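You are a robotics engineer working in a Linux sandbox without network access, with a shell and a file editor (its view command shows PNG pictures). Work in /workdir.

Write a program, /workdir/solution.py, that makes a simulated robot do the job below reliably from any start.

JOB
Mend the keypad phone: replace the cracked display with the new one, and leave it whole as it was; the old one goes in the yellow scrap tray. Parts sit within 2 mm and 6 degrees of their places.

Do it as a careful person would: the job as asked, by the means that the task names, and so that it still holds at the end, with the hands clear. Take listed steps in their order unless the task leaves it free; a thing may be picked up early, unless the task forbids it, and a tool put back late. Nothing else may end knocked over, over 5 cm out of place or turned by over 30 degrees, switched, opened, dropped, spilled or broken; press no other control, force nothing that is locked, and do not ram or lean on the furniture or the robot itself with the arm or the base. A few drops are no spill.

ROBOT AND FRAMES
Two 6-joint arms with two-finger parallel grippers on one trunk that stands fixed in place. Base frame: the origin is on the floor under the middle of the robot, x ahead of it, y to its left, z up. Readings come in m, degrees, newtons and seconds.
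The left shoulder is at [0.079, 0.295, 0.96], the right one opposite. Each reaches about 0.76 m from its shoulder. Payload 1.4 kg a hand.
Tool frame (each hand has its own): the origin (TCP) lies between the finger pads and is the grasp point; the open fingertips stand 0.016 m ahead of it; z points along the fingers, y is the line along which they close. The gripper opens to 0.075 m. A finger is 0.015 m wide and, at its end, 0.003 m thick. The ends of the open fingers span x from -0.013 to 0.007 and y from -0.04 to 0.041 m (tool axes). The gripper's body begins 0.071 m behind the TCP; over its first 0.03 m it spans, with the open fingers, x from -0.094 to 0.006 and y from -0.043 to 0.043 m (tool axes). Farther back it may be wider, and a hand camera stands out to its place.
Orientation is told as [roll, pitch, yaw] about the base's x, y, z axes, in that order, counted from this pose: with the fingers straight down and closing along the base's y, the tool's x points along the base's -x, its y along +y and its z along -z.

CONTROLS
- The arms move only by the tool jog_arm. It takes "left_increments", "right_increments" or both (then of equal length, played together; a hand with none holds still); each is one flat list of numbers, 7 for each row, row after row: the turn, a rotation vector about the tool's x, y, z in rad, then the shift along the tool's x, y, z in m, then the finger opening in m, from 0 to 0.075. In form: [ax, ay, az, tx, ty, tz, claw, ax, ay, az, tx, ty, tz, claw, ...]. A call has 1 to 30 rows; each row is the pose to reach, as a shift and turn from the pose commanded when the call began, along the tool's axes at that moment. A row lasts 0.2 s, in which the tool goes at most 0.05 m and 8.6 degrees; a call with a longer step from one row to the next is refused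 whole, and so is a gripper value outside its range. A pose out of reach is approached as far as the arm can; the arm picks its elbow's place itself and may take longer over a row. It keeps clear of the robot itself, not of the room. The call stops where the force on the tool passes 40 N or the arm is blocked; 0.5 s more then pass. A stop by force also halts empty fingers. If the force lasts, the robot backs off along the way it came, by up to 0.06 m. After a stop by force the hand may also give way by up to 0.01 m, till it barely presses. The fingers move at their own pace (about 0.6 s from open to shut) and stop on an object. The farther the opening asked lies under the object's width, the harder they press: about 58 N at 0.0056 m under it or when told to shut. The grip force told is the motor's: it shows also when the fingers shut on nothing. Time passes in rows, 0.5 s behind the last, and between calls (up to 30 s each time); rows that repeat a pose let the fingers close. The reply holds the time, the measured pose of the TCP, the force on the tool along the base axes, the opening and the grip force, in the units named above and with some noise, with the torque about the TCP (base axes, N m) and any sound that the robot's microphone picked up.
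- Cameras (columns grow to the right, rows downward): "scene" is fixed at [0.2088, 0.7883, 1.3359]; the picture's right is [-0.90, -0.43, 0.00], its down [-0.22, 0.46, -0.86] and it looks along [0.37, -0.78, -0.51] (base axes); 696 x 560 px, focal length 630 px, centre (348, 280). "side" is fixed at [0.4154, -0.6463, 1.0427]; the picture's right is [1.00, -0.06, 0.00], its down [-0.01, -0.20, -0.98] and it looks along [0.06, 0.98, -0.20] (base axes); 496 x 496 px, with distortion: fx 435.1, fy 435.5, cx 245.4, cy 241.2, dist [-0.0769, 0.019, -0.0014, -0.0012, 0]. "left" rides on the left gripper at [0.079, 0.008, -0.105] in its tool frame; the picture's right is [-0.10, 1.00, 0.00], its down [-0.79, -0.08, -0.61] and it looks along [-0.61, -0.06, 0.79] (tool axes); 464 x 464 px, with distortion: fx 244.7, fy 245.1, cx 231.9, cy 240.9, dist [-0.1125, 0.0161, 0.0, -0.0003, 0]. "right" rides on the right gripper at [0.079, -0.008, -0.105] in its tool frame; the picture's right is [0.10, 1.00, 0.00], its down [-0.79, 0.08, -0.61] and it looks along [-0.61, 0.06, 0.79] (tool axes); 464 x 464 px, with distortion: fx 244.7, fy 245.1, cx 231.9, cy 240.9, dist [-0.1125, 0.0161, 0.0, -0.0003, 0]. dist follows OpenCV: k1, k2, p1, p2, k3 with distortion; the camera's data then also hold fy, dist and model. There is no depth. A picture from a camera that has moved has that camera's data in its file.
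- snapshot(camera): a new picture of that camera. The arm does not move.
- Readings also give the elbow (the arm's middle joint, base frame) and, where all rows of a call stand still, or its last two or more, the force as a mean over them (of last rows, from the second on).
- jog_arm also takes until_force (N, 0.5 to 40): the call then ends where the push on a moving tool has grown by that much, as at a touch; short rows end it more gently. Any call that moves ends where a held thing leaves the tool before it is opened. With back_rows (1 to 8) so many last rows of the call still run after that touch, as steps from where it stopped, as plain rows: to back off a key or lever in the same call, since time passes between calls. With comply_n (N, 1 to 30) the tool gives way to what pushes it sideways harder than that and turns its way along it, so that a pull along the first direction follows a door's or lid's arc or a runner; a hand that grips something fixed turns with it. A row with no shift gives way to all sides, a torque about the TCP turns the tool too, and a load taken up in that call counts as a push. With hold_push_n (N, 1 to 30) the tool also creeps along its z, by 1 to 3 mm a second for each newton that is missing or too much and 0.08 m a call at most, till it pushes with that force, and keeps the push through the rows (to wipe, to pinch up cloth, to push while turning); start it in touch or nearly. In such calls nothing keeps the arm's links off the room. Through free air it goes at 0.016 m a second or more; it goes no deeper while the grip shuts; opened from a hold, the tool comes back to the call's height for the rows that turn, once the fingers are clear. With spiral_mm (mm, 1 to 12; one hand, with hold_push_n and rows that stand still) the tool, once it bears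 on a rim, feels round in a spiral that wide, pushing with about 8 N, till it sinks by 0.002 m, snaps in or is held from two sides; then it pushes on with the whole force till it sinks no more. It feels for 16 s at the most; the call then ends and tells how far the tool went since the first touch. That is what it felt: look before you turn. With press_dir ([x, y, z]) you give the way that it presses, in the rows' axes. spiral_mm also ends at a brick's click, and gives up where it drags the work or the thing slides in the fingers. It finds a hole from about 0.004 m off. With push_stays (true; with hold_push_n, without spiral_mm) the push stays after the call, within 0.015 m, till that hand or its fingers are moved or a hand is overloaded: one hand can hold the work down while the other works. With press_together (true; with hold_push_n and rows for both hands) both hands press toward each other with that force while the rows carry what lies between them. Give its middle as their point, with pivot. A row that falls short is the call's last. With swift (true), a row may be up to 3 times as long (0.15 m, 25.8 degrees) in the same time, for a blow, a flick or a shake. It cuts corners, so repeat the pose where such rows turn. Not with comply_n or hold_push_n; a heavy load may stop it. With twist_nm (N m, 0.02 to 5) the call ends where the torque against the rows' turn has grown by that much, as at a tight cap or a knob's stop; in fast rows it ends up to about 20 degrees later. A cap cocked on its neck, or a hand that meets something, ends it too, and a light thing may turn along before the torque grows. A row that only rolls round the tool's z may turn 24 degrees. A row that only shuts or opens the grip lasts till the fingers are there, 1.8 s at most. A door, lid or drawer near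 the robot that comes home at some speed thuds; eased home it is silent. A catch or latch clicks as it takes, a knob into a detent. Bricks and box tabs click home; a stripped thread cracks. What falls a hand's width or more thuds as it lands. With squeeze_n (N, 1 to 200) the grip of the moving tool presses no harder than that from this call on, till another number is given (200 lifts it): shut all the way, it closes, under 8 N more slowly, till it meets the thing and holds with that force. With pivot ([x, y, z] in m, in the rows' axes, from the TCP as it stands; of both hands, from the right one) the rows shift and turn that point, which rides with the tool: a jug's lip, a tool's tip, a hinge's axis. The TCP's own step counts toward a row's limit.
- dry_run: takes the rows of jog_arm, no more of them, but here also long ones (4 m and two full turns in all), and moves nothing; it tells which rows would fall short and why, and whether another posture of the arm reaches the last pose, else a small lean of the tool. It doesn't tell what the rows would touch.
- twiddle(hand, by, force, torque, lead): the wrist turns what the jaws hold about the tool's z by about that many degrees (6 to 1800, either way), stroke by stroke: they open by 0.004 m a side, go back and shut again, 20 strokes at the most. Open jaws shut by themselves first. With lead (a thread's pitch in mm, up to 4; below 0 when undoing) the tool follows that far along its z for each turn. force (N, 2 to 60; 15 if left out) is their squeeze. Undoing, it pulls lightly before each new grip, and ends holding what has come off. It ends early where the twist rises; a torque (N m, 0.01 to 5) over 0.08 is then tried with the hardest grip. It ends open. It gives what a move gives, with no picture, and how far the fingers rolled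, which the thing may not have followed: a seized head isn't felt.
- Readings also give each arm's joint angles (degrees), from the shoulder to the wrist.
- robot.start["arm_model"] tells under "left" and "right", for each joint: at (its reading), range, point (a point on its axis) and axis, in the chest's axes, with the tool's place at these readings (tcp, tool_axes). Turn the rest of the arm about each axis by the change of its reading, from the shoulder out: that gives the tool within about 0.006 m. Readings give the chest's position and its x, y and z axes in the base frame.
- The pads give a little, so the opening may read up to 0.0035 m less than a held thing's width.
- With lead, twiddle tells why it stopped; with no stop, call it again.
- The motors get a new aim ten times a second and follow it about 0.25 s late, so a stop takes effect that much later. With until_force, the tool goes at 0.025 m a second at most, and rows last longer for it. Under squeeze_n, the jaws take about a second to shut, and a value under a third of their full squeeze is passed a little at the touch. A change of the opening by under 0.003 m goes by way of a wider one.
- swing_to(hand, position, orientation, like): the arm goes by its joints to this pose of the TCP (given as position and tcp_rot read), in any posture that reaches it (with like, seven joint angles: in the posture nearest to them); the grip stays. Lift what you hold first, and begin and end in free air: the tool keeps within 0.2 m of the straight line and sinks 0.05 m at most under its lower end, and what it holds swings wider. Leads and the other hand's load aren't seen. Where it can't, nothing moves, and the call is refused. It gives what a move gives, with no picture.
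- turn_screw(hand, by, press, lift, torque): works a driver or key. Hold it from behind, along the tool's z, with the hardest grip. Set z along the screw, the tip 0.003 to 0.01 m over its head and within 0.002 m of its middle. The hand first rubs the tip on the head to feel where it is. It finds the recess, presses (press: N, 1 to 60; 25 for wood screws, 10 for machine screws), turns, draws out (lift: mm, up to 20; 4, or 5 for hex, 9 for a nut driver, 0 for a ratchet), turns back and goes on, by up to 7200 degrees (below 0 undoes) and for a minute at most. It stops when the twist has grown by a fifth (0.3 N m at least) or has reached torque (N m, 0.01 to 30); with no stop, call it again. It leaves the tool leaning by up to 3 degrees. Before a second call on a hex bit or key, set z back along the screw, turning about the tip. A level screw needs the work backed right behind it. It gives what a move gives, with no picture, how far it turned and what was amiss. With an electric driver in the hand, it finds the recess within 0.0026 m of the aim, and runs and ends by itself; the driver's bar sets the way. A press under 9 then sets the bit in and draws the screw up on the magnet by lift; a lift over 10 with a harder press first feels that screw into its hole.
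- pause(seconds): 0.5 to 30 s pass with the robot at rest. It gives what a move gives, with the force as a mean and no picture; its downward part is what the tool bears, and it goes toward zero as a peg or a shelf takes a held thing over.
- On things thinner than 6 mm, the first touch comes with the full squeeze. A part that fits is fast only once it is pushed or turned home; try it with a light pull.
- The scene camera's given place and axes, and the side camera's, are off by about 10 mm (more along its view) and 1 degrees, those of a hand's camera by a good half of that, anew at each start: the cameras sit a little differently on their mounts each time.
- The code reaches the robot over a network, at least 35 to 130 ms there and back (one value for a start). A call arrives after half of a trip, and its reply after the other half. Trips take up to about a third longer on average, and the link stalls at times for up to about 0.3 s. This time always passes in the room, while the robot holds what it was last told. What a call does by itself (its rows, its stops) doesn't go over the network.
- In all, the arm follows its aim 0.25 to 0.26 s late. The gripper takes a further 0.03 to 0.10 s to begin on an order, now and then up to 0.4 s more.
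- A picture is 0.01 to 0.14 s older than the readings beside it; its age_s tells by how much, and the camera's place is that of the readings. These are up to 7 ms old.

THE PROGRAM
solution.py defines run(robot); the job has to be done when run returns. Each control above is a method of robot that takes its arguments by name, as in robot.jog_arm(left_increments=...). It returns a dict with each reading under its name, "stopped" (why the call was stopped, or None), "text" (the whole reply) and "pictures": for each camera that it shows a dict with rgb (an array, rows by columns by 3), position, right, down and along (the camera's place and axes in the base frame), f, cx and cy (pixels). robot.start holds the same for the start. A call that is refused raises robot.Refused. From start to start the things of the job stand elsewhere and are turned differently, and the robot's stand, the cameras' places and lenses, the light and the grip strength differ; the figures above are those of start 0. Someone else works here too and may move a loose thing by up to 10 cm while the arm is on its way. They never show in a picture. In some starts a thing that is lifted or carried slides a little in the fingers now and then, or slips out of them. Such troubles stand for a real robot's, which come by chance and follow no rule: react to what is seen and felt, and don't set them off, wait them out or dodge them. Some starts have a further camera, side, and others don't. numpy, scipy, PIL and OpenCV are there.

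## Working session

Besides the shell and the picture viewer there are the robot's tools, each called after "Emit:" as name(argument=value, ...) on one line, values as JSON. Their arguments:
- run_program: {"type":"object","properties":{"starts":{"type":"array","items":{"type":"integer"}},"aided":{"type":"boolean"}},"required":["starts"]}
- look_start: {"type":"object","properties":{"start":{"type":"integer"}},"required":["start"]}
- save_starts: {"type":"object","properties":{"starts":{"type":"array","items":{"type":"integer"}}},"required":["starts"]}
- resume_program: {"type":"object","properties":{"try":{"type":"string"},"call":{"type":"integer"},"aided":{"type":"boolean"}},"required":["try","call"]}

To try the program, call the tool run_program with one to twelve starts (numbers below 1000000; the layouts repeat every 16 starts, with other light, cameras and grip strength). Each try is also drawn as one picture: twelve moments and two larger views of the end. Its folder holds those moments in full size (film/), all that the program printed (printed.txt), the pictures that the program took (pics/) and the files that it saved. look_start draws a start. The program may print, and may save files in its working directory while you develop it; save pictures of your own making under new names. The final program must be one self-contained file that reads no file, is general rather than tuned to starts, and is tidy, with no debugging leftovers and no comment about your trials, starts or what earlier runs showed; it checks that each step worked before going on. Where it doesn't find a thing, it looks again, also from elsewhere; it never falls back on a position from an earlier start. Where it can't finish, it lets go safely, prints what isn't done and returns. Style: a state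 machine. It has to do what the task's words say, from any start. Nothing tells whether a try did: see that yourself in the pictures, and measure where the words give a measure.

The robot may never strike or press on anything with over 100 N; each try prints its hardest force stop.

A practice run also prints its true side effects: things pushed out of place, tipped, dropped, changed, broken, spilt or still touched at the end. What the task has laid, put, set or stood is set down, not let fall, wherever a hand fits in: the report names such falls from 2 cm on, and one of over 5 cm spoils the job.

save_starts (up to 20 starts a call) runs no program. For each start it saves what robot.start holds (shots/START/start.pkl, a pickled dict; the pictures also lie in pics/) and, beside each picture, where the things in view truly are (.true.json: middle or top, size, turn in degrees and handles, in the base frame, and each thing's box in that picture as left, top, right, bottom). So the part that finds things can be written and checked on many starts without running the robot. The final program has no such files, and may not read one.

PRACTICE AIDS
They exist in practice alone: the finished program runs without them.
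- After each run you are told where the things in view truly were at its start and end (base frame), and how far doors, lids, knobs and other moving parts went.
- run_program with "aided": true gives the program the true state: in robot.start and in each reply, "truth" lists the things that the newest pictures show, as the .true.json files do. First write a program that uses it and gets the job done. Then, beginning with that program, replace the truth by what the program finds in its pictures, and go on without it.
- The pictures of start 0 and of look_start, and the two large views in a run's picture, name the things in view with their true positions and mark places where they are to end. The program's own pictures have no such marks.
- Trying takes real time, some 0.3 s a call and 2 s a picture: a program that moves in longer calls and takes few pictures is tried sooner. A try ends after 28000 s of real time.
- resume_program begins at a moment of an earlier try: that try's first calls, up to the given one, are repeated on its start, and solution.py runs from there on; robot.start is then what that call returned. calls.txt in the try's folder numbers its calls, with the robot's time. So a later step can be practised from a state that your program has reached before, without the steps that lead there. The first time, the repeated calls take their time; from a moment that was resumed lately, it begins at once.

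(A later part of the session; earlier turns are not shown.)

Emit:
run_program(starts=[294,295,296,297,298,299,300,301,302,303,304,305])

```text
start 294: the program ran to its end; ended at 258 s after 178 calls; force stops 0; side effects: none; picture: runs/059_start294/film.png
truly, at the start (base frame, m): rubber keypad middle [0.418, 0.2, 0.78], turned -90.0 degrees; new display middle [0.379, 0.06, 0.756], turned -56.0 degrees; steel display frame middle [0.44, 0.2, 0.777], turned -90.0 degrees; red front cover middle [0.44, 0.2, 0.777], turned -90.0 degrees; cracked display middle [0.466, 0.2, 0.777], turned -90.0 degrees; yellow scrap tray top [0.522, 0.075, 0.744], turned -92.0 degrees; green spares mat middle [0.379, 0.06, 0.747], turned -56.0 degrees; yellow scrap tray middle [0.522, 0.075, 0.754], turned -92.0 degrees; green ribbed mat middle [0.408, 0.418, 0.749], turned -67.0 degrees
truly, at the end (base frame, m): rubber keypad middle [0.418, 0.2, 0.78], turned -90.0 degrees; new display middle [0.466, 0.2, 0.777], turned -90.0 degrees; steel display frame middle [0.44, 0.2, 0.777], turned -90.0 degrees; red front cover middle [0.44, 0.2, 0.777], turned -90.0 degrees; cracked display middle [0.512, 0.081, 0.746], turned -117.0 degrees; yellow scrap tray top [0.522, 0.075, 0.744], turned -92.0 degrees; green ribbed mat middle [0.408, 0.418, 0.749], turned -67.0 degrees; green spares mat middle [0.379, 0.06, 0.747], turned -56.0 degrees; yellow scrap tray middle [0.522, 0.075, 0.754], turned -92.0 degrees
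Setback: the display frame catches on its way down.

start 295: the program ran to its end; ended at 292 s after 207 calls; force stops 0; side effects: none; picture: runs/059_start295/film.png
truly, at the start (base frame, m): rubber keypad middle [0.418, 0.15, 0.78], turned -90.0 degrees; new display middle [0.377, -0.047, 0.756], turned -90.0 degrees; steel display frame middle [0.44, 0.15, 0.777], turned -90.0 degrees; red front cover middle [0.44, 0.15, 0.777], turned -90.0 degrees; cracked display middle [0.466, 0.15, 0.777], turned -90.0 degrees; yellow scrap tray top [0.521, -0.024, 0.744], turned -80.0 degrees; green ribbed mat middle [0.375, 0.364, 0.749], turned -77.0 degrees; green spares mat middle [0.377, -0.047, 0.747], turned -90.0 degrees; yellow scrap tray middle [0.521, -0.024, 0.754], turned -80.0 degrees
truly, at the end (base frame, m): rubber keypad middle [0.418, 0.15, 0.78], turned -90.0 degrees; new display middle [0.466, 0.15, 0.777], turned -90.0 degrees; steel display frame middle [0.44, 0.15, 0.777], turned -90.0 degrees; red front cover middle [0.44, 0.15, 0.777], turned -90.0 degrees; cracked display middle [0.51, -0.016, 0.746], turned -124.0 degrees; yellow scrap tray top [0.521, -0.023, 0.744], turned -80.0 degrees; green ribbed mat middle [0.375, 0.364, 0.749], turned -77.0 degrees; green spares mat middle [0.377, -0.047, 0.747], turned -90.0 degrees; yellow scrap tray middle [0.521, -0.023, 0.754], turned -80.0 degrees

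start 296: the program ran to its end; ended at 313 s after 215 calls; force stops 0; side effects: none; picture: runs/059_start296/film.png
truly, at the start (base frame, m): rubber keypad middle [0.368, 0.2, 0.78], turned -90.0 degrees; new display middle [0.319, 0.059, 0.756], turned -64.0 degrees; steel display frame middle [0.39, 0.2, 0.777], turned -90.0 degrees; red front cover middle [0.39, 0.2, 0.777], turned -90.0 degrees; cracked display middle [0.416, 0.2, 0.777], turned -90.0 degrees; yellow scrap tray top [0.497, -0.021, 0.744], turned -97.0 degrees; green spares mat middle [0.319, 0.059, 0.747], turned -64.0 degrees; yellow scrap tray middle [0.497, -0.021, 0.754], turned -97.0 degrees; green ribbed mat middle [0.453, 0.461, 0.749], turned -104.0 degrees
truly, at the end (base frame, m): rubber keypad middle [0.368, 0.2, 0.78], turned -90.0 degrees; new display middle [0.416, 0.2, 0.777], turned -90.0 degrees; steel display frame middle [0.39, 0.2, 0.777], turned -90.0 degrees; red front cover middle [0.39, 0.2, 0.777], turned -90.0 degrees; cracked display middle [0.49, -0.015, 0.746], turned -128.0 degrees; yellow scrap tray top [0.497, -0.02, 0.744], turned -97.0 degrees; green ribbed mat middle [0.453, 0.461, 0.749], turned -104.0 degrees; green spares mat middle [0.319, 0.059, 0.747], turned -64.0 degrees; yellow scrap tray middle [0.497, -0.02, 0.754], turned -97.0 degrees; keypad phone leaflet middle [0.695, 0.285, 0.873], turned -92.0 degrees
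Setback: the new display catches on its way down.
Setback: the display frame catches on its way down.

start 297: the program ran to its end; ended at 300 s after 207 calls; force stops 0; side effects: none; picture: runs/059_start297/film.png
truly, at the start (base frame, m): rubber keypad middle [0.468, 0.15, 0.78], turned -90.0 degrees; new display middle [0.36, 0.006, 0.756], turned -118.0 degrees; steel display frame middle [0.49, 0.15, 0.777], turned -90.0 degrees; red front cover middle [0.49, 0.15, 0.777], turned -90.0 degrees; cracked display middle [0.516, 0.15, 0.777], turned -90.0 degrees; yellow scrap tray top [0.574, -0.079, 0.744], turned -105.0 degrees; green ribbed mat middle [0.429, 0.339, 0.749], turned -75.0 degrees; green spares mat middle [0.36, 0.006, 0.747], turned -118.0 degrees; yellow scrap tray middle [0.574, -0.079, 0.754], turned -105.0 degrees
truly, at the end (base frame, m): rubber keypad middle [0.468, 0.15, 0.78], turned -90.0 degrees; new display middle [0.516, 0.15, 0.777], turned -90.0 degrees; steel display frame middle [0.49, 0.15, 0.777], turned -90.0 degrees; red front cover middle [0.49, 0.15, 0.777], turned -90.0 degrees; cracked display middle [0.567, -0.084, 0.746], turned -66.0 degrees; yellow scrap tray top [0.574, -0.079, 0.744], turned -105.0 degrees; green ribbed mat middle [0.429, 0.339, 0.749], turned -75.0 degrees; green spares mat middle [0.36, 0.006, 0.747], turned -118.0 degrees; yellow scrap tray middle [0.574, -0.079, 0.754], turned -105.0 degrees

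start 298: the program ran to its end; ended at 253 s after 180 calls; force stops 0; side effects: none; picture: runs/059_start298/film.png
truly, at the start (base frame, m): rubber keypad middle [0.468, 0.15, 0.78], turned -90.0 degrees; new display middle [0.366, -0.017, 0.756], turned -95.0 degrees; steel display frame middle [0.49, 0.15, 0.777], turned -90.0 degrees; red front cover middle [0.49, 0.15, 0.777], turned -90.0 degrees; cracked display middle [0.516, 0.15, 0.777], turned -90.0 degrees; yellow scrap tray top [0.548, -0.028, 0.744], turned -89.0 degrees; green spares mat middle [0.366, -0.017, 0.747], turned -95.0 degrees; yellow scrap tray middle [0.548, -0.028, 0.754], turned -89.0 degrees; green ribbed mat middle [0.467, 0.365, 0.749], turned -114.0 degrees
truly, at the end (base frame, m): rubber keypad middle [0.468, 0.15, 0.78], turned -90.0 degrees; new display middle [0.516, 0.15, 0.777], turned -90.0 degrees; steel display frame middle [0.49, 0.15, 0.777], turned -90.0 degrees; red front cover middle [0.49, 0.15, 0.777], turned -90.0 degrees; cracked display middle [0.542, -0.028, 0.746], turned -128.0 degrees; yellow scrap tray top [0.546, -0.027, 0.744], turned -89.0 degrees; green ribbed mat middle [0.467, 0.365, 0.749], turned -114.0 degrees; green spares mat middle [0.366, -0.017, 0.747], turned -95.0 degrees

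start 299: the program ran to its end; ended at 530 s after 388 calls; force stops 0; side effects: none; picture: runs/059_start299/film.png
truly, at the start (base frame, m): rubber keypad middle [0.468, 0.15, 0.78], turned -90.0 degrees; new display middle [0.404, -0.021, 0.756], turned -83.0 degrees; steel display frame middle [0.49, 0.15, 0.777], turned -90.0 degrees; red front cover middle [0.49, 0.15, 0.777], turned -90.0 degrees; cracked display middle [0.516, 0.15, 0.777], turned -90.0 degrees; yellow scrap tray top [0.551, -0.005, 0.744], turned -77.0 degrees; green spares mat middle [0.404, -0.021, 0.747], turned -83.0 degrees; yellow scrap tray middle [0.551, -0.005, 0.754], turned -77.0 degrees; green ribbed mat middle [0.475, 0.381, 0.749], turned -115.0 degrees
truly, at the end (base frame, m): rubber keypad middle [0.468, 0.15, 0.78], turned -90.0 degrees; new display middle [0.516, 0.15, 0.777], turned -90.0 degrees; steel display frame middle [0.49, 0.15, 0.777], turned -90.0 degrees; red front cover middle [0.49, 0.15, 0.777], turned -90.0 degrees; cracked display middle [0.543, 0.0, 0.746], turned -122.0 degrees; yellow scrap tray top [0.551, -0.005, 0.744], turned -77.0 degrees; green ribbed mat middle [0.475, 0.381, 0.749], turned -115.0 degrees; green spares mat middle [0.404, -0.021, 0.747], turned -83.0 degrees
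Setback: the cover catches on its way down.
Setback: the cover does not line up with its seat.
Setback: the cover does not line up with its seat.
Setback: the cover catches on its way down.

start 300: the program ran to its end; ended at 253 s after 179 calls; force stops 0; side effects: none; picture: runs/059_start300/film.png
truly, at the start (base frame, m): rubber keypad middle [0.418, 0.15, 0.78], turned -90.0 degrees; new display middle [0.302, 0.053, 0.756], turned -106.0 degrees; steel display frame middle [0.44, 0.15, 0.777], turned -90.0 degrees; red front cover middle [0.44, 0.15, 0.777], turned -90.0 degrees; cracked display middle [0.466, 0.15, 0.777], turned -90.0 degrees; yellow scrap tray top [0.497, -0.031, 0.744], turned 106.0 degrees; green spares mat middle [0.302, 0.053, 0.747], turned -106.0 degrees; green ribbed mat middle [0.357, 0.392, 0.749], turned -96.0 degrees; yellow scrap tray middle [0.497, -0.031, 0.754], turned 106.0 degrees; keypad phone leaflet middle [0.722, 0.071, 0.873], turned -81.0 degrees
truly, at the end (base frame, m): rubber keypad middle [0.418, 0.15, 0.78], turned -90.0 degrees; new display middle [0.466, 0.15, 0.777], turned -90.0 degrees; steel display frame middle [0.44, 0.15, 0.777], turned -90.0 degrees; red front cover middle [0.44, 0.15, 0.777], turned -90.0 degrees; cracked display middle [0.489, -0.027, 0.746], turned -130.0 degrees; yellow scrap tray top [0.497, -0.031, 0.744], turned 106.0 degrees; green ribbed mat middle [0.357, 0.392, 0.749], turned -96.0 degrees; green spares mat middle [0.302, 0.053, 0.747], turned -106.0 degrees; yellow scrap tray middle [0.497, -0.031, 0.754], turned 106.0 degrees

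start 301: the program ran to its end; ended at 249 s after 165 calls; force stops 0; side effects: none; picture: runs/059_start301/film.png
truly, at the start (base frame, m): rubber keypad middle [0.418, 0.0, 0.78], turned -90.0 degrees; new display middle [0.363, -0.223, 0.756], turned -81.0 degrees; steel display frame middle [0.44, 0.0, 0.777], turned -90.0 degrees; red front cover middle [0.44, 0.0, 0.777], turned -90.0 degrees; cracked display middle [0.466, 0.0, 0.777], turned -90.0 degrees; yellow scrap tray top [0.55, -0.152, 0.744], turned -112.0 degrees; green spares mat middle [0.363, -0.223, 0.747], turned -81.0 degrees; yellow scrap tray middle [0.55, -0.152, 0.754], turned -112.0 degrees; green ribbed mat middle [0.451, 0.238, 0.749], turned -79.0 degrees
truly, at the end (base frame, m): rubber keypad middle [0.418, 0.0, 0.78], turned -90.0 degrees; new display middle [0.466, 0.0, 0.777], turned -90.0 degrees; steel display frame middle [0.44, 0.0, 0.777], turned -90.0 degrees; red front cover middle [0.44, 0.0, 0.777], turned -90.0 degrees; cracked display middle [0.541, -0.154, 0.746], turned -75.0 degrees; yellow scrap tray top [0.55, -0.152, 0.744], turned -112.0 degrees; green spares mat middle [0.363, -0.223, 0.747], turned -81.0 degrees; green ribbed mat middle [0.451, 0.238, 0.749], turned -79.0 degrees; yellow scrap tray middle [0.55, -0.152, 0.754], turned -112.0 degrees

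start 302: the program ran to its end; ended at 243 s after 173 calls; force stops 0; side effects: none; picture: runs/059_start302/film.png
truly, at the start (base frame, m): rubber keypad middle [0.468, 0.2, 0.78], turned -90.0 degrees; new display middle [0.394, 0.029, 0.756], turned -61.0 degrees; steel display frame middle [0.49, 0.2, 0.777], turned -90.0 degrees; red front cover middle [0.49, 0.2, 0.777], turned -90.0 degrees; cracked display middle [0.516, 0.2, 0.777], turned -90.0 degrees; yellow scrap tray top [0.536, 0.033, 0.744], turned -79.0 degrees; green spares mat middle [0.394, 0.029, 0.747], turned -61.0 degrees; green ribbed mat middle [0.468, 0.439, 0.749], turned -70.0 degrees; yellow scrap tray middle [0.536, 0.033, 0.754], turned -79.0 degrees
truly, at the end (base frame, m): rubber keypad middle [0.468, 0.2, 0.78], turned -90.0 degrees; new display middle [0.516, 0.2, 0.777], turned -90.0 degrees; steel display frame middle [0.49, 0.2, 0.777], turned -90.0 degrees; red front cover middle [0.49, 0.2, 0.777], turned -90.0 degrees; cracked display middle [0.53, 0.035, 0.746], turned -118.0 degrees; yellow scrap tray top [0.536, 0.033, 0.744], turned -79.0 degrees; green ribbed mat middle [0.468, 0.439, 0.749], turned -70.0 degrees; green spares mat middle [0.394, 0.029, 0.747], turned -61.0 degrees

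start 303: the program ran to its end; ended at 243 s after 164 calls; force stops 0; side effects: none; picture: runs/059_start303/film.png
truly, at the start (base frame, m): rubber keypad middle [0.368, 0.1, 0.78], turned -90.0 degrees; new display middle [0.27, -0.03, 0.756], turned -61.0 degrees; steel display frame middle [0.39, 0.1, 0.777], turned -90.0 degrees; red front cover middle [0.39, 0.1, 0.777], turned -90.0 degrees; cracked display middle [0.416, 0.1, 0.777], turned -90.0 degrees; yellow scrap tray top [0.447, -0.047, 0.744], turned -107.0 degrees; green spares mat middle [0.27, -0.03, 0.747], turned -61.0 degrees; green ribbed mat middle [0.412, 0.331, 0.749], turned -88.0 degrees; yellow scrap tray middle [0.447, -0.047, 0.754], turned -107.0 degrees; keypad phone leaflet middle [0.649, 0.016, 0.873], turned -85.0 degrees
truly, at the end (base frame, m): rubber keypad middle [0.368, 0.1, 0.78], turned -90.0 degrees; new display middle [0.416, 0.1, 0.777], turned -90.0 degrees; steel display frame middle [0.39, 0.1, 0.777], turned -90.0 degrees; red front cover middle [0.39, 0.1, 0.777], turned -90.0 degrees; cracked display middle [0.442, -0.04, 0.746], turned -132.0 degrees; yellow scrap tray top [0.447, -0.047, 0.744], turned -107.0 degrees; green ribbed mat middle [0.412, 0.331, 0.749], turned -88.0 degrees; green spares mat middle [0.27, -0.03, 0.747], turned -61.0 degrees; yellow scrap tray middle [0.447, -0.047, 0.754], turned -107.0 degrees

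start 304: the program ran to its end; ended at 530 s after 361 calls; force stops 0; side effects: none; picture: runs/059_start304/film.png
truly, at the start (base frame, m): rubber keypad middle [0.518, 0.2, 0.78], turned -90.0 degrees; new display middle [0.448, -0.02, 0.756], turned -63.0 degrees; red front cover middle [0.54, 0.2, 0.777], turned -90.0 degrees; cracked display middle [0.566, 0.2, 0.777], turned -90.0 degrees; yellow scrap tray top [0.586, -0.029, 0.744], turned -81.0 degrees; green spares mat middle [0.448, -0.02, 0.747], turned -63.0 degrees; yellow scrap tray middle [0.586, -0.029, 0.754], turned -81.0 degrees
truly, at the end (base frame, m): rubber keypad middle [0.518, 0.2, 0.78], turned -90.0 degrees; new display middle [0.566, 0.2, 0.777], turned -90.0 degrees; steel display frame middle [0.54, 0.2, 0.777], turned -90.0 degrees; red front cover middle [0.54, 0.2, 0.777], turned -90.0 degrees; cracked display middle [0.578, -0.034, 0.746], turned -61.0 degrees; yellow scrap tray top [0.586, -0.029, 0.744], turned -81.0 degrees; green ribbed mat middle [0.548, 0.462, 0.749], turned -89.0 degrees; green spares mat middle [0.448, -0.02, 0.747], turned -63.0 degrees

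start 305: the program ran to its end; ended at 239 s after 162 calls; force stops 0; side effects: none; picture: runs/059_start305/film.png
truly, at the start (base frame, m): rubber keypad middle [0.468, 0.2, 0.78], turned -90.0 degrees; new display middle [0.38, 0.077, 0.756], turned -109.0 degrees; steel display frame middle [0.49, 0.2, 0.777], turned -90.0 degrees; red front cover middle [0.49, 0.2, 0.777], turned -90.0 degrees; cracked display middle [0.516, 0.2, 0.777], turned -90.0 degrees; yellow scrap tray top [0.542, 0.03, 0.744], turned -105.0 degrees; green spares mat middle [0.38, 0.077, 0.747], turned -109.0 degrees; green ribbed mat middle [0.435, 0.454, 0.749], turned -104.0 degrees; yellow scrap tray middle [0.542, 0.03, 0.754], turned -105.0 degrees
truly, at the end (base frame, m): rubber keypad middle [0.468, 0.2, 0.78], turned -90.0 degrees; new display middle [0.516, 0.2, 0.777], turned -90.0 degrees; steel display frame middle [0.49, 0.2, 0.777], turned -90.0 degrees; red front cover middle [0.49, 0.2, 0.777], turned -90.0 degrees; cracked display middle [0.533, 0.039, 0.746], turned -120.0 degrees; yellow scrap tray top [0.541, 0.031, 0.744], turned -105.0 degrees; green ribbed mat middle [0.435, 0.454, 0.749], turned -104.0 degrees; green spares mat middle [0.38, 0.077, 0.747], turned -109.0 degrees
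```

```bash
cd /workdir && for d in runs/058_* runs/059_*; do echo "== $d"; cat $d/printed.txt; done; ls runs/058_start284
```

```text
== runs/058_start282
== runs/058_start283
== runs/058_start284
Setback: the arm stopped: stopped in row 1 (left hand): the held thing left the tool; the commanded pose is now the measured one.
== runs/058_start285
== runs/058_start286
== runs/058_start287
== runs/058_start288
== runs/058_start289
== runs/058_start290
Setback: the display frame left the fingers.
== runs/058_start291
== runs/058_start292
== runs/058_start293
Setback: the arm stopped: stopped in row 9 (left hand): the held thing left the tool; the commanded pose is now the measured one.
== runs/059_start294
Setback: the display frame catches on its way down.
== runs/059_start295
== runs/059_start296
Setback: the new display catches on its way down.
Setback: the display frame catches on its way down.
== runs/059_start297
== runs/059_start298
== runs/059_start299
Setback: the cover catches on its way down.
Setback: the cover does not line up with its seat.
Setback: the cover does not line up with its seat.
Setback: the cover catches on its way down.
== runs/059_start300
== runs/059_start301
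== runs/059_start302
== runs/059_start303
== runs/059_start304
== runs/059_start305
calls.txt
film
film.png
pics
printed.txt
solution.py
```

View /workdir/runs/058_start284/film.png

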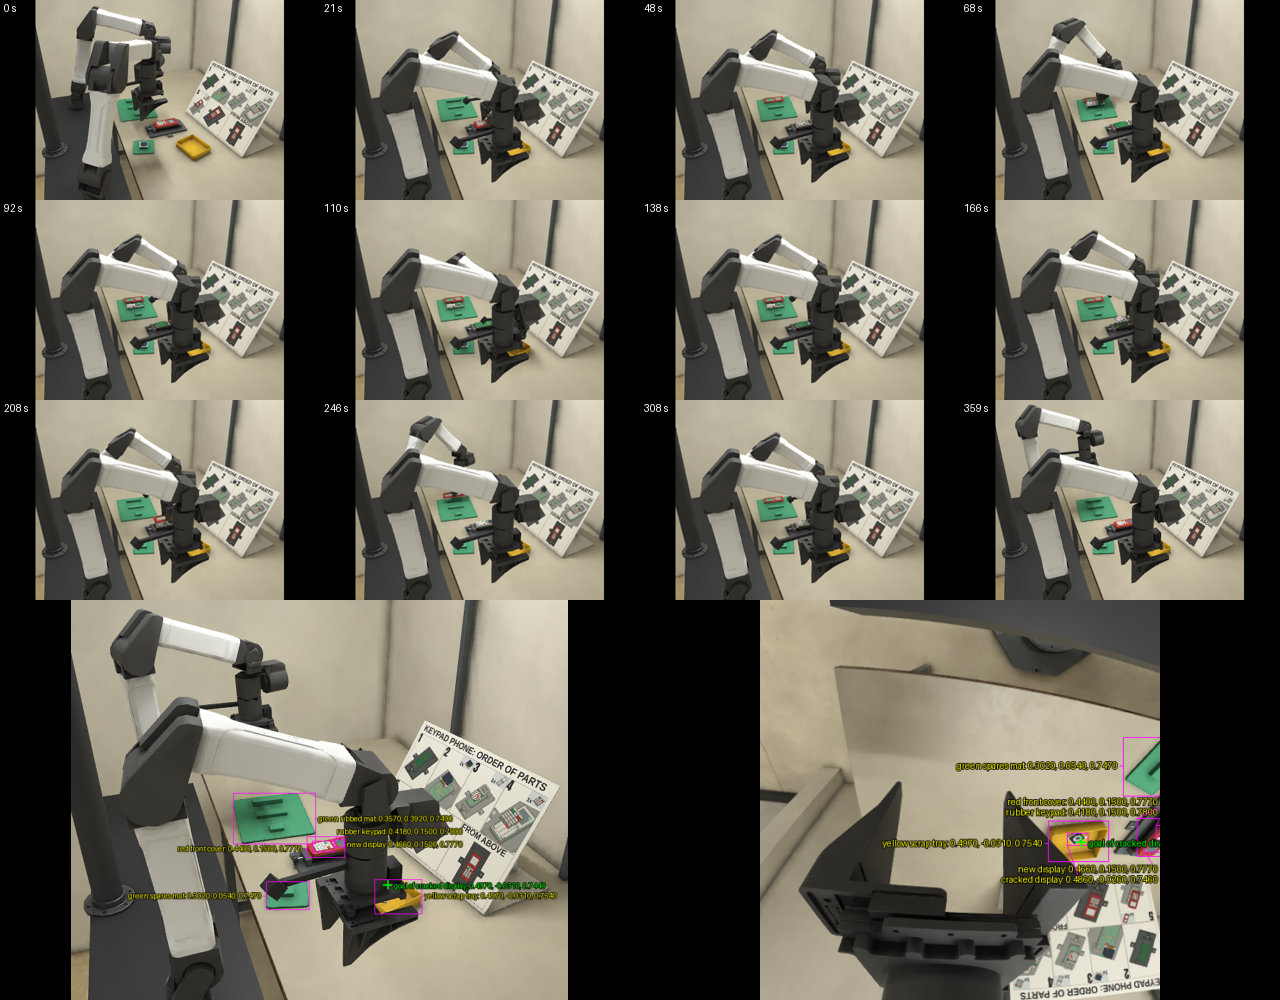

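```bash
cd /workdir && sed -n 1,140p solution.py
```

```text
"""Mend the keypad phone: swap its cracked display for the new one.

The cover and the display frame (with the keypad on it) are parked on the ribbed mat, the cracked
display goes into the scrap tray, and the new display, the frame and the cover are snapped in.

Each of these steps goes through the states
    plan > approach > grasp > lift > reckon > carry > set_down or (seat > push_home) > inspect > judge > advance
and, where a check fails, through recover, search, divert or fetch_keypad. Things are found by fitting their
edges to the pictures, and a catch counts as shut only when it was heard to snap.

Lengths are in mm, angles in degrees, and heights count from the bench. A pose is a 4x4 matrix.
A hand's pose is that of the point between its fingertips, unturned when the fingers point down.
"""
from collections import namedtuple
from contextlib import suppress
from functools import lru_cache
from itertools import chain, product

import cv2
import numpy as np
from numpy.linalg import inv, norm
from scipy.spatial.transform import Rotation

BENCH = 740.0  # nominal height above the floor; each close look measures it anew


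# ---------------------------------------------------------------- poses

def rotation(vector):
    return cv2.Rodrigues(np.radians(np.asarray(vector, float)))[0]


def rigid(turn, place):
    result = np.eye(4)
    result[:3, :3], result[:3, 3] = turn, place
    return result


def pose(x=0.0, y=0.0, z=0.0, yaw=0.0, pitch=0.0, roll=0.0):
    return rigid(rotation([0, 0, yaw]) @ rotation([0, pitch, 0]) @ rotation([roll, 0, 0]), (x, y, z))


def twist(vector):
    """The pose of a shift (first three numbers) and a rotation vector (last three)."""
    return rigid(rotation(vector[3:]), vector[:3])


def untwist(frame):
    return np.r_[frame[:3, 3], np.degrees(Rotation.from_matrix(frame[:3, :3]).as_rotvec())]


def apply(frame, points):
    return np.asarray(points, float) @ frame[:3, :3].T + frame[:3, 3]


def line(start, goal, stride, least=1):
    """Poses from start to goal, at most stride and 5 degrees apart."""
    step = untwist(inv(start) @ goal)
    count = int(max(least, np.ceil(norm(step[:3]) / stride), np.ceil(norm(step[3:]) / 5)))
    return [start @ twist(step * (i + 1) / count) for i in range(count)]


def yaw_of(frame):
    return np.degrees(np.arctan2(frame[1, 0], frame[0, 0]))


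def levelled(frame):
    return pose(*frame[:3, 3], yaw_of(frame))


def heights(*levels):
    return [pose(z=level) for level in levels]


def raised(frame, height):
    return pose(z=height) @ frame


def apart(one, other):
    """Level distance between two poses."""
    return norm(one[:2, 3] - other[:2, 3])


def from_base(position):
    return 1000 * np.asarray(position, float) - (0, 0, BENCH)


# ---------------------------------------------------------------- what the things look like

# Weights on red, green and blue that grow across an edge, going into the thing.
LIGHT, DARK, RED, GREEN, YELLOW, SLATE = range(6)
COLOURS = np.array([[1 / 3, 1 / 3, 1 / 3], [-1 / 3, -1 / 3, -1 / 3], [1, -.5, -.5],
                    [-.75, 1, -.25], [.5, .5, -1], [-2.05, -.05, 1.95]], np.float32)
UNSEEN = np.nan


def rectangle(x0, x1, y0, y1, radius=0.0):
    """A closed line, counter-clockwise. With a radius, every fourth piece is a straight side."""
    if not radius:
        return [(x0, y0), (x1, y0), (x1, y1), (x0, y1), (x0, y0)]
    centres = rectangle(x0 + radius, x1 - radius, y0 + radius, y1 - radius)[1:]
    points = [(x + radius * np.cos(a), y + radius * np.sin(a)) for k, (x, y) in enumerate(centres)
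              for a in np.linspace(k - 1, k, 4) * np.pi / 2]
    return points[-1:] + points


def circle(x, y, radius):
    return [(x + radius * np.cos(a), y + radius * np.sin(a)) for a in np.linspace(0, 2 * np.pi, 13)]


def box(length, width, top, x=0.0, y=0.0, foot=0.0):
    """The ranges of x, y and z."""
    return np.array([(x - length / 2, x + length / 2), (y - width / 2, y + width / 2), (foot, top)])


def grid(length, width, step=5.0):
    """Points all over a level rectangle about the origin."""
    xs, ys = (np.linspace(-side / 2, side / 2, int(side / step) + 2) for side in (length, width))
    return np.array(list(product(xs, ys, [0])))


def edge(corners, top, colour, foot=None, step=3.0, margin=1.5, without=()):
    """Points along a line with the thing on its left: x, y, top, foot, tangent and colour.

    Where the wall under the line faces the camera, the edge shows at the foot of that wall."""
    rows = []
    for k, (a, b) in enumerate(zip(np.array(corners, float), np.array(corners[1:], float))):
        length = norm(b - a)
        count = 0 if k in without else max(1, int((length - 2 * margin) / step) + 1)
        for along in np.linspace(margin, length - margin, count) if count != 1 else [length / 2]:
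            rows.append([*(a + (b - a) * along / length), top, top if foot is None else foot,
                         *((b - a) / length), 0, colour])
    return np.reshape(rows, (-1, 8))


class Shape:
    """The edges of a thing, its bounding box, the boxes it is built of, and those that may hide its edges."""

    def __init__(self, edges, size, boxes=None, blinds=(), contrast=.7, check=lambda view, frame: True):
        self.edges = np.vstack(edges)
```

```bash
cd /workdir && grep -n "^class \|^def \|^    def " solution.py; head -c 1500 runs/059_start304/calls.txt; ls runs/059_start304/pics | wc -l
```

```text
29:def rotation(vector):
33:def rigid(turn, place):
39:def pose(x=0.0, y=0.0, z=0.0, yaw=0.0, pitch=0.0, roll=0.0):
43:def twist(vector):
48:def untwist(frame):
52:def apply(frame, points):
56:def line(start, goal, stride, least=1):
63:def yaw_of(frame):
67:def levelled(frame):
71:def heights(*levels):
75:def raised(frame, height):
79:def apart(one, other):
84:def from_base(position):
97:def rectangle(x0, x1, y0, y1, radius=0.0):
107:def circle(x, y, radius):
111:def box(length, width, top, x=0.0, y=0.0, foot=0.0):
116:def grid(length, width, step=5.0):
122:def edge(corners, top, colour, foot=None, step=3.0, margin=1.5, without=()):
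136:class Shape:
139:    def __init__(self, edges, size, boxes=None, blinds=(), contrast=.7, check=lambda view, frame: True):
149:    def outline(self, eye):
162:    def rests(self):
169:def vice_edges():
182:def cover_edges(base=0.0):
188:def frame_edges():
194:def plate_edges():
199:def key_edges(middle=0.0, top=7.0):
212:def display_edges():
219:def mat_edges(length, width):
223:def tray_edges():
230:def is_cracked(view, frame):
238:def is_whole(view, frame):
242:def is_blank(view, frame):
249:def bears_keypad(view, frame):
256:def is_bare(view, frame):
290:def fingers(opening):
315:def camera_pose(picture):
320:def white_balance(picture):
328:class View:
331:    def __init__(self, picture, gains):
339:    def project(self, frame, points):
352:    def sample(image, pixels, outside=None):
357:    def colours(self, frame, points):
360:    def faces(self, frame):
365:    def masked(self, outlines, border):
372:    def without(self, things):
376:    def patches(self, colour, height, least, most):
391:    def search(self, shape, guess, rest, reach, turn, mask):
429:    def match(self, shape, frame, span, mask):
453:    def fit(self, shape, guess, slack, mask):
472:    def locate(self, shape, guess, slack, reach, turn, rests=FLAT, mask=None, allow=None, share=.2, sure=.85):
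492:    def spot(self, fixture, mask):
517:class Setback(Exception):
521:class Link:
524:    def __init__(self, robot):
529:    def call(self, name, **arguments):
537:    def picture(self, camera):
541:class Arm:
544:    def __init__(self, start, side):
555:    def forward(self, joints):
566:    def inverse(self, goal, joints):
582:class Hand:
585:    def __init__(self, link, side):
599:    def read(self, reply):
605:    def bearing(self, frame):
610:    def corrected(self, frame, lean, rise):
615:    def pose(self):
619:    def joints(self):
624:    def solve(self, goal, near):
627:    def reaches(self, goal, margin=AMPLE):
632:    def view(self, picture=None):
643:    def level(self, view, seen):
651:    def anchor_aim(self):
662:    def send(self, aims, **options):
679:    def course(self, path):
688:    def arc(self, goal):
696:    def follow(self, path, fine=False):
710:    def move(self, goal, stride=12):
713:    def creep(self, goal):
716:    def nudge(self, shift):
719:    def press(self, force, wiggle=0.0):
727:    def relax(self):
730:    def touch_down(self):
739:    def grip(self, opening, squeeze=None):
743:    def still_holds(self):
754:class Thing:
757:    def distance(self, frame):
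763:class Fixture(Thing):
766:    def __init__(self, name, shape, patch, share=.4):
782:class Part(Thing):
787:    def __init__(self, name, looks, holds, seat, squeeze, clear, catches=1):
796:    def pose(self):
799:    def put(self, base, frame):
802:    def fasten(self, vice):
806:def grip_pose(hold, tilt=0, turn=0):
823:class Job:
826:    def __init__(self, robot):
850:    def run(self):
863:    def part(self):
868:    def placed_parts(self):
872:    def loose_parts(self):
876:    def part_mask(self, view):
881:    def extent(self):
886:    def gap(self, points):
895:    def nearest_fixture(self, frame):
898:    def spot(self, views, fixture):
906:    def wide_views(self):
919:    def look(self, widely=False):
934:    def see_neighbours(self, view, known):
943:    def see_held(self, view, part):
948:    def see_part(self, view, slack=LYING, reach=12, turn=4, rests=FLAT):
956:    def see_lost(self, view, centre):
968:    def note(self, seen):
974:    def may_lie(self, frame):
979:    def seat_error(self):
982:    def grip_error(self):
985:    def caught(self):
989:    def arrived(self):
1001:    def clearance(self, frame):
1004:    def above(self, frame):
1007:    def kept_clear(self, path):
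1010:    def travel(self, goal):
1021:    def withdraw(self):
1027:    def use(self, hand):
1032:    def sink_to_grip(self):
1038:    def release(self):
1044:    def back_off(self, opening):
1053:    def let_go(self):
1060:    def perches(self):
1067:    def goals(self):
1076:    def has_room(self, place, spare=0):
1081:    def free_places(self):
1090:    def drawback(self, hold):
1096:    def workable(self, hand, frame, margin):
1099:    def fitting(self, choices, places, margin):
1103:    def choices(self, hold):
1107:    def choose_way(self, hold, margin):
1116:    def choose_stopover(self, takes, margin):
1128:    def stop_at(self, place):
1132:    def goal(self):
1140:    def survey(self):
1163:    def plan(self):
1183:    def approach(self):
1199:    def grasp(self):
1225:    def lift(self):
1239:    def reckon(self):
1251:    def carry(self):
1271:    def divert(self):
1282:    def set_down(self):
1299:    def seat(self):
1313:    def push_home(self):
1331:    def inspect(self):
1341:    def judge(self):
1347:    def fetch_keypad(self):
1356:    def advance(self):
1366:    def recover(self):
1378:    def search(self):
1396:    def finish(self):
1406:def run(robot):
1 2.2 s swing_to
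2 3.0 s swing_to
3 3.8 s jog_arm
4 7.3 s jog_arm
5 9.7 s swing_to
6 13.5 s jog_arm
7 13.6 s snapshot
8 17.6 s jog_arm
9 17.7 s snapshot
10 20.2 s jog_arm
11 20.3 s snapshot
12 21.4 s jog_arm
13 22.4 s jog_arm
14 23.7 s jog_arm
15 24.7 s jog_arm
16 25.7 s jog_arm
17 26.7 s jog_arm
18 27.8 s jog_arm
19 29.6 s jog_arm
20 29.7 s snapshot
21 32.8 s jog_arm
22 36.7 s jog_arm
23 36.8 s snapshot
24 40.6 s jog_arm
25 40.7 s snapshot
26 43.2 s jog_arm
27 45.4 s jog_arm
28 46.2 s jog_arm
29 48.7 s jog_arm
30 49.9 s jog_arm
31 50.7 s swing_to
32 51.9 s jog_arm
33 54.0 s jog_arm
34 54.1 s snapshot
35 55.6 s swing_to
36 56.5 s jog_arm
37 60.5 s jog_arm
38 60.6 s snapshot
39 64.3 s jog_arm
40 64.4 s snapshot
41 66.7 s jog_arm
42 66.8 s snapshot
43 67.9 s jog_arm
44 68.9 s jog_arm
45 70.0 s jog_arm
46 71.2 s jog_arm
47 72.6 s jog_arm
48 72.7 s snapshot
49 74.0 s jog_arm
50 74.8 s swing_to
51 76.1 s jog_arm
52 77.7 s jog_arm
53 78.7 s swing_to
54 79.6 s jog_arm
55 79.7 s snapshot
56 82.4 s jog_arm
57 82.5 s snapshot
58 85.0 s jog_arm
59 85.1 s snapshot
60 86.2 s jog_arm
61 87.2 s jog_arm
62 88.2 s jog_arm
63 89.2 s jog_arm
64 90.4 s jog_arm
65 91.9 s jog_arm
66 93.1 s jog_arm
67 93.9 s swing_to
68 94.9 s jog_arm
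69 96.5 s jog_arm
70 97.5 s swing_to
71 99.3 s jog_arm
72 99.4 s snapshot
73 102.3 s jog_arm
74 102.4 s snapshot
75 104.8 s jog_arm
76 105.0 s snapshot
77 106.0 s jog_arm
78 107.1 s jog_arm
79 108.1 s jog_arm
80 109.1 s jog_arm
81 110.3 s jog_arm
82 112.0 s jog_arm
83192
```

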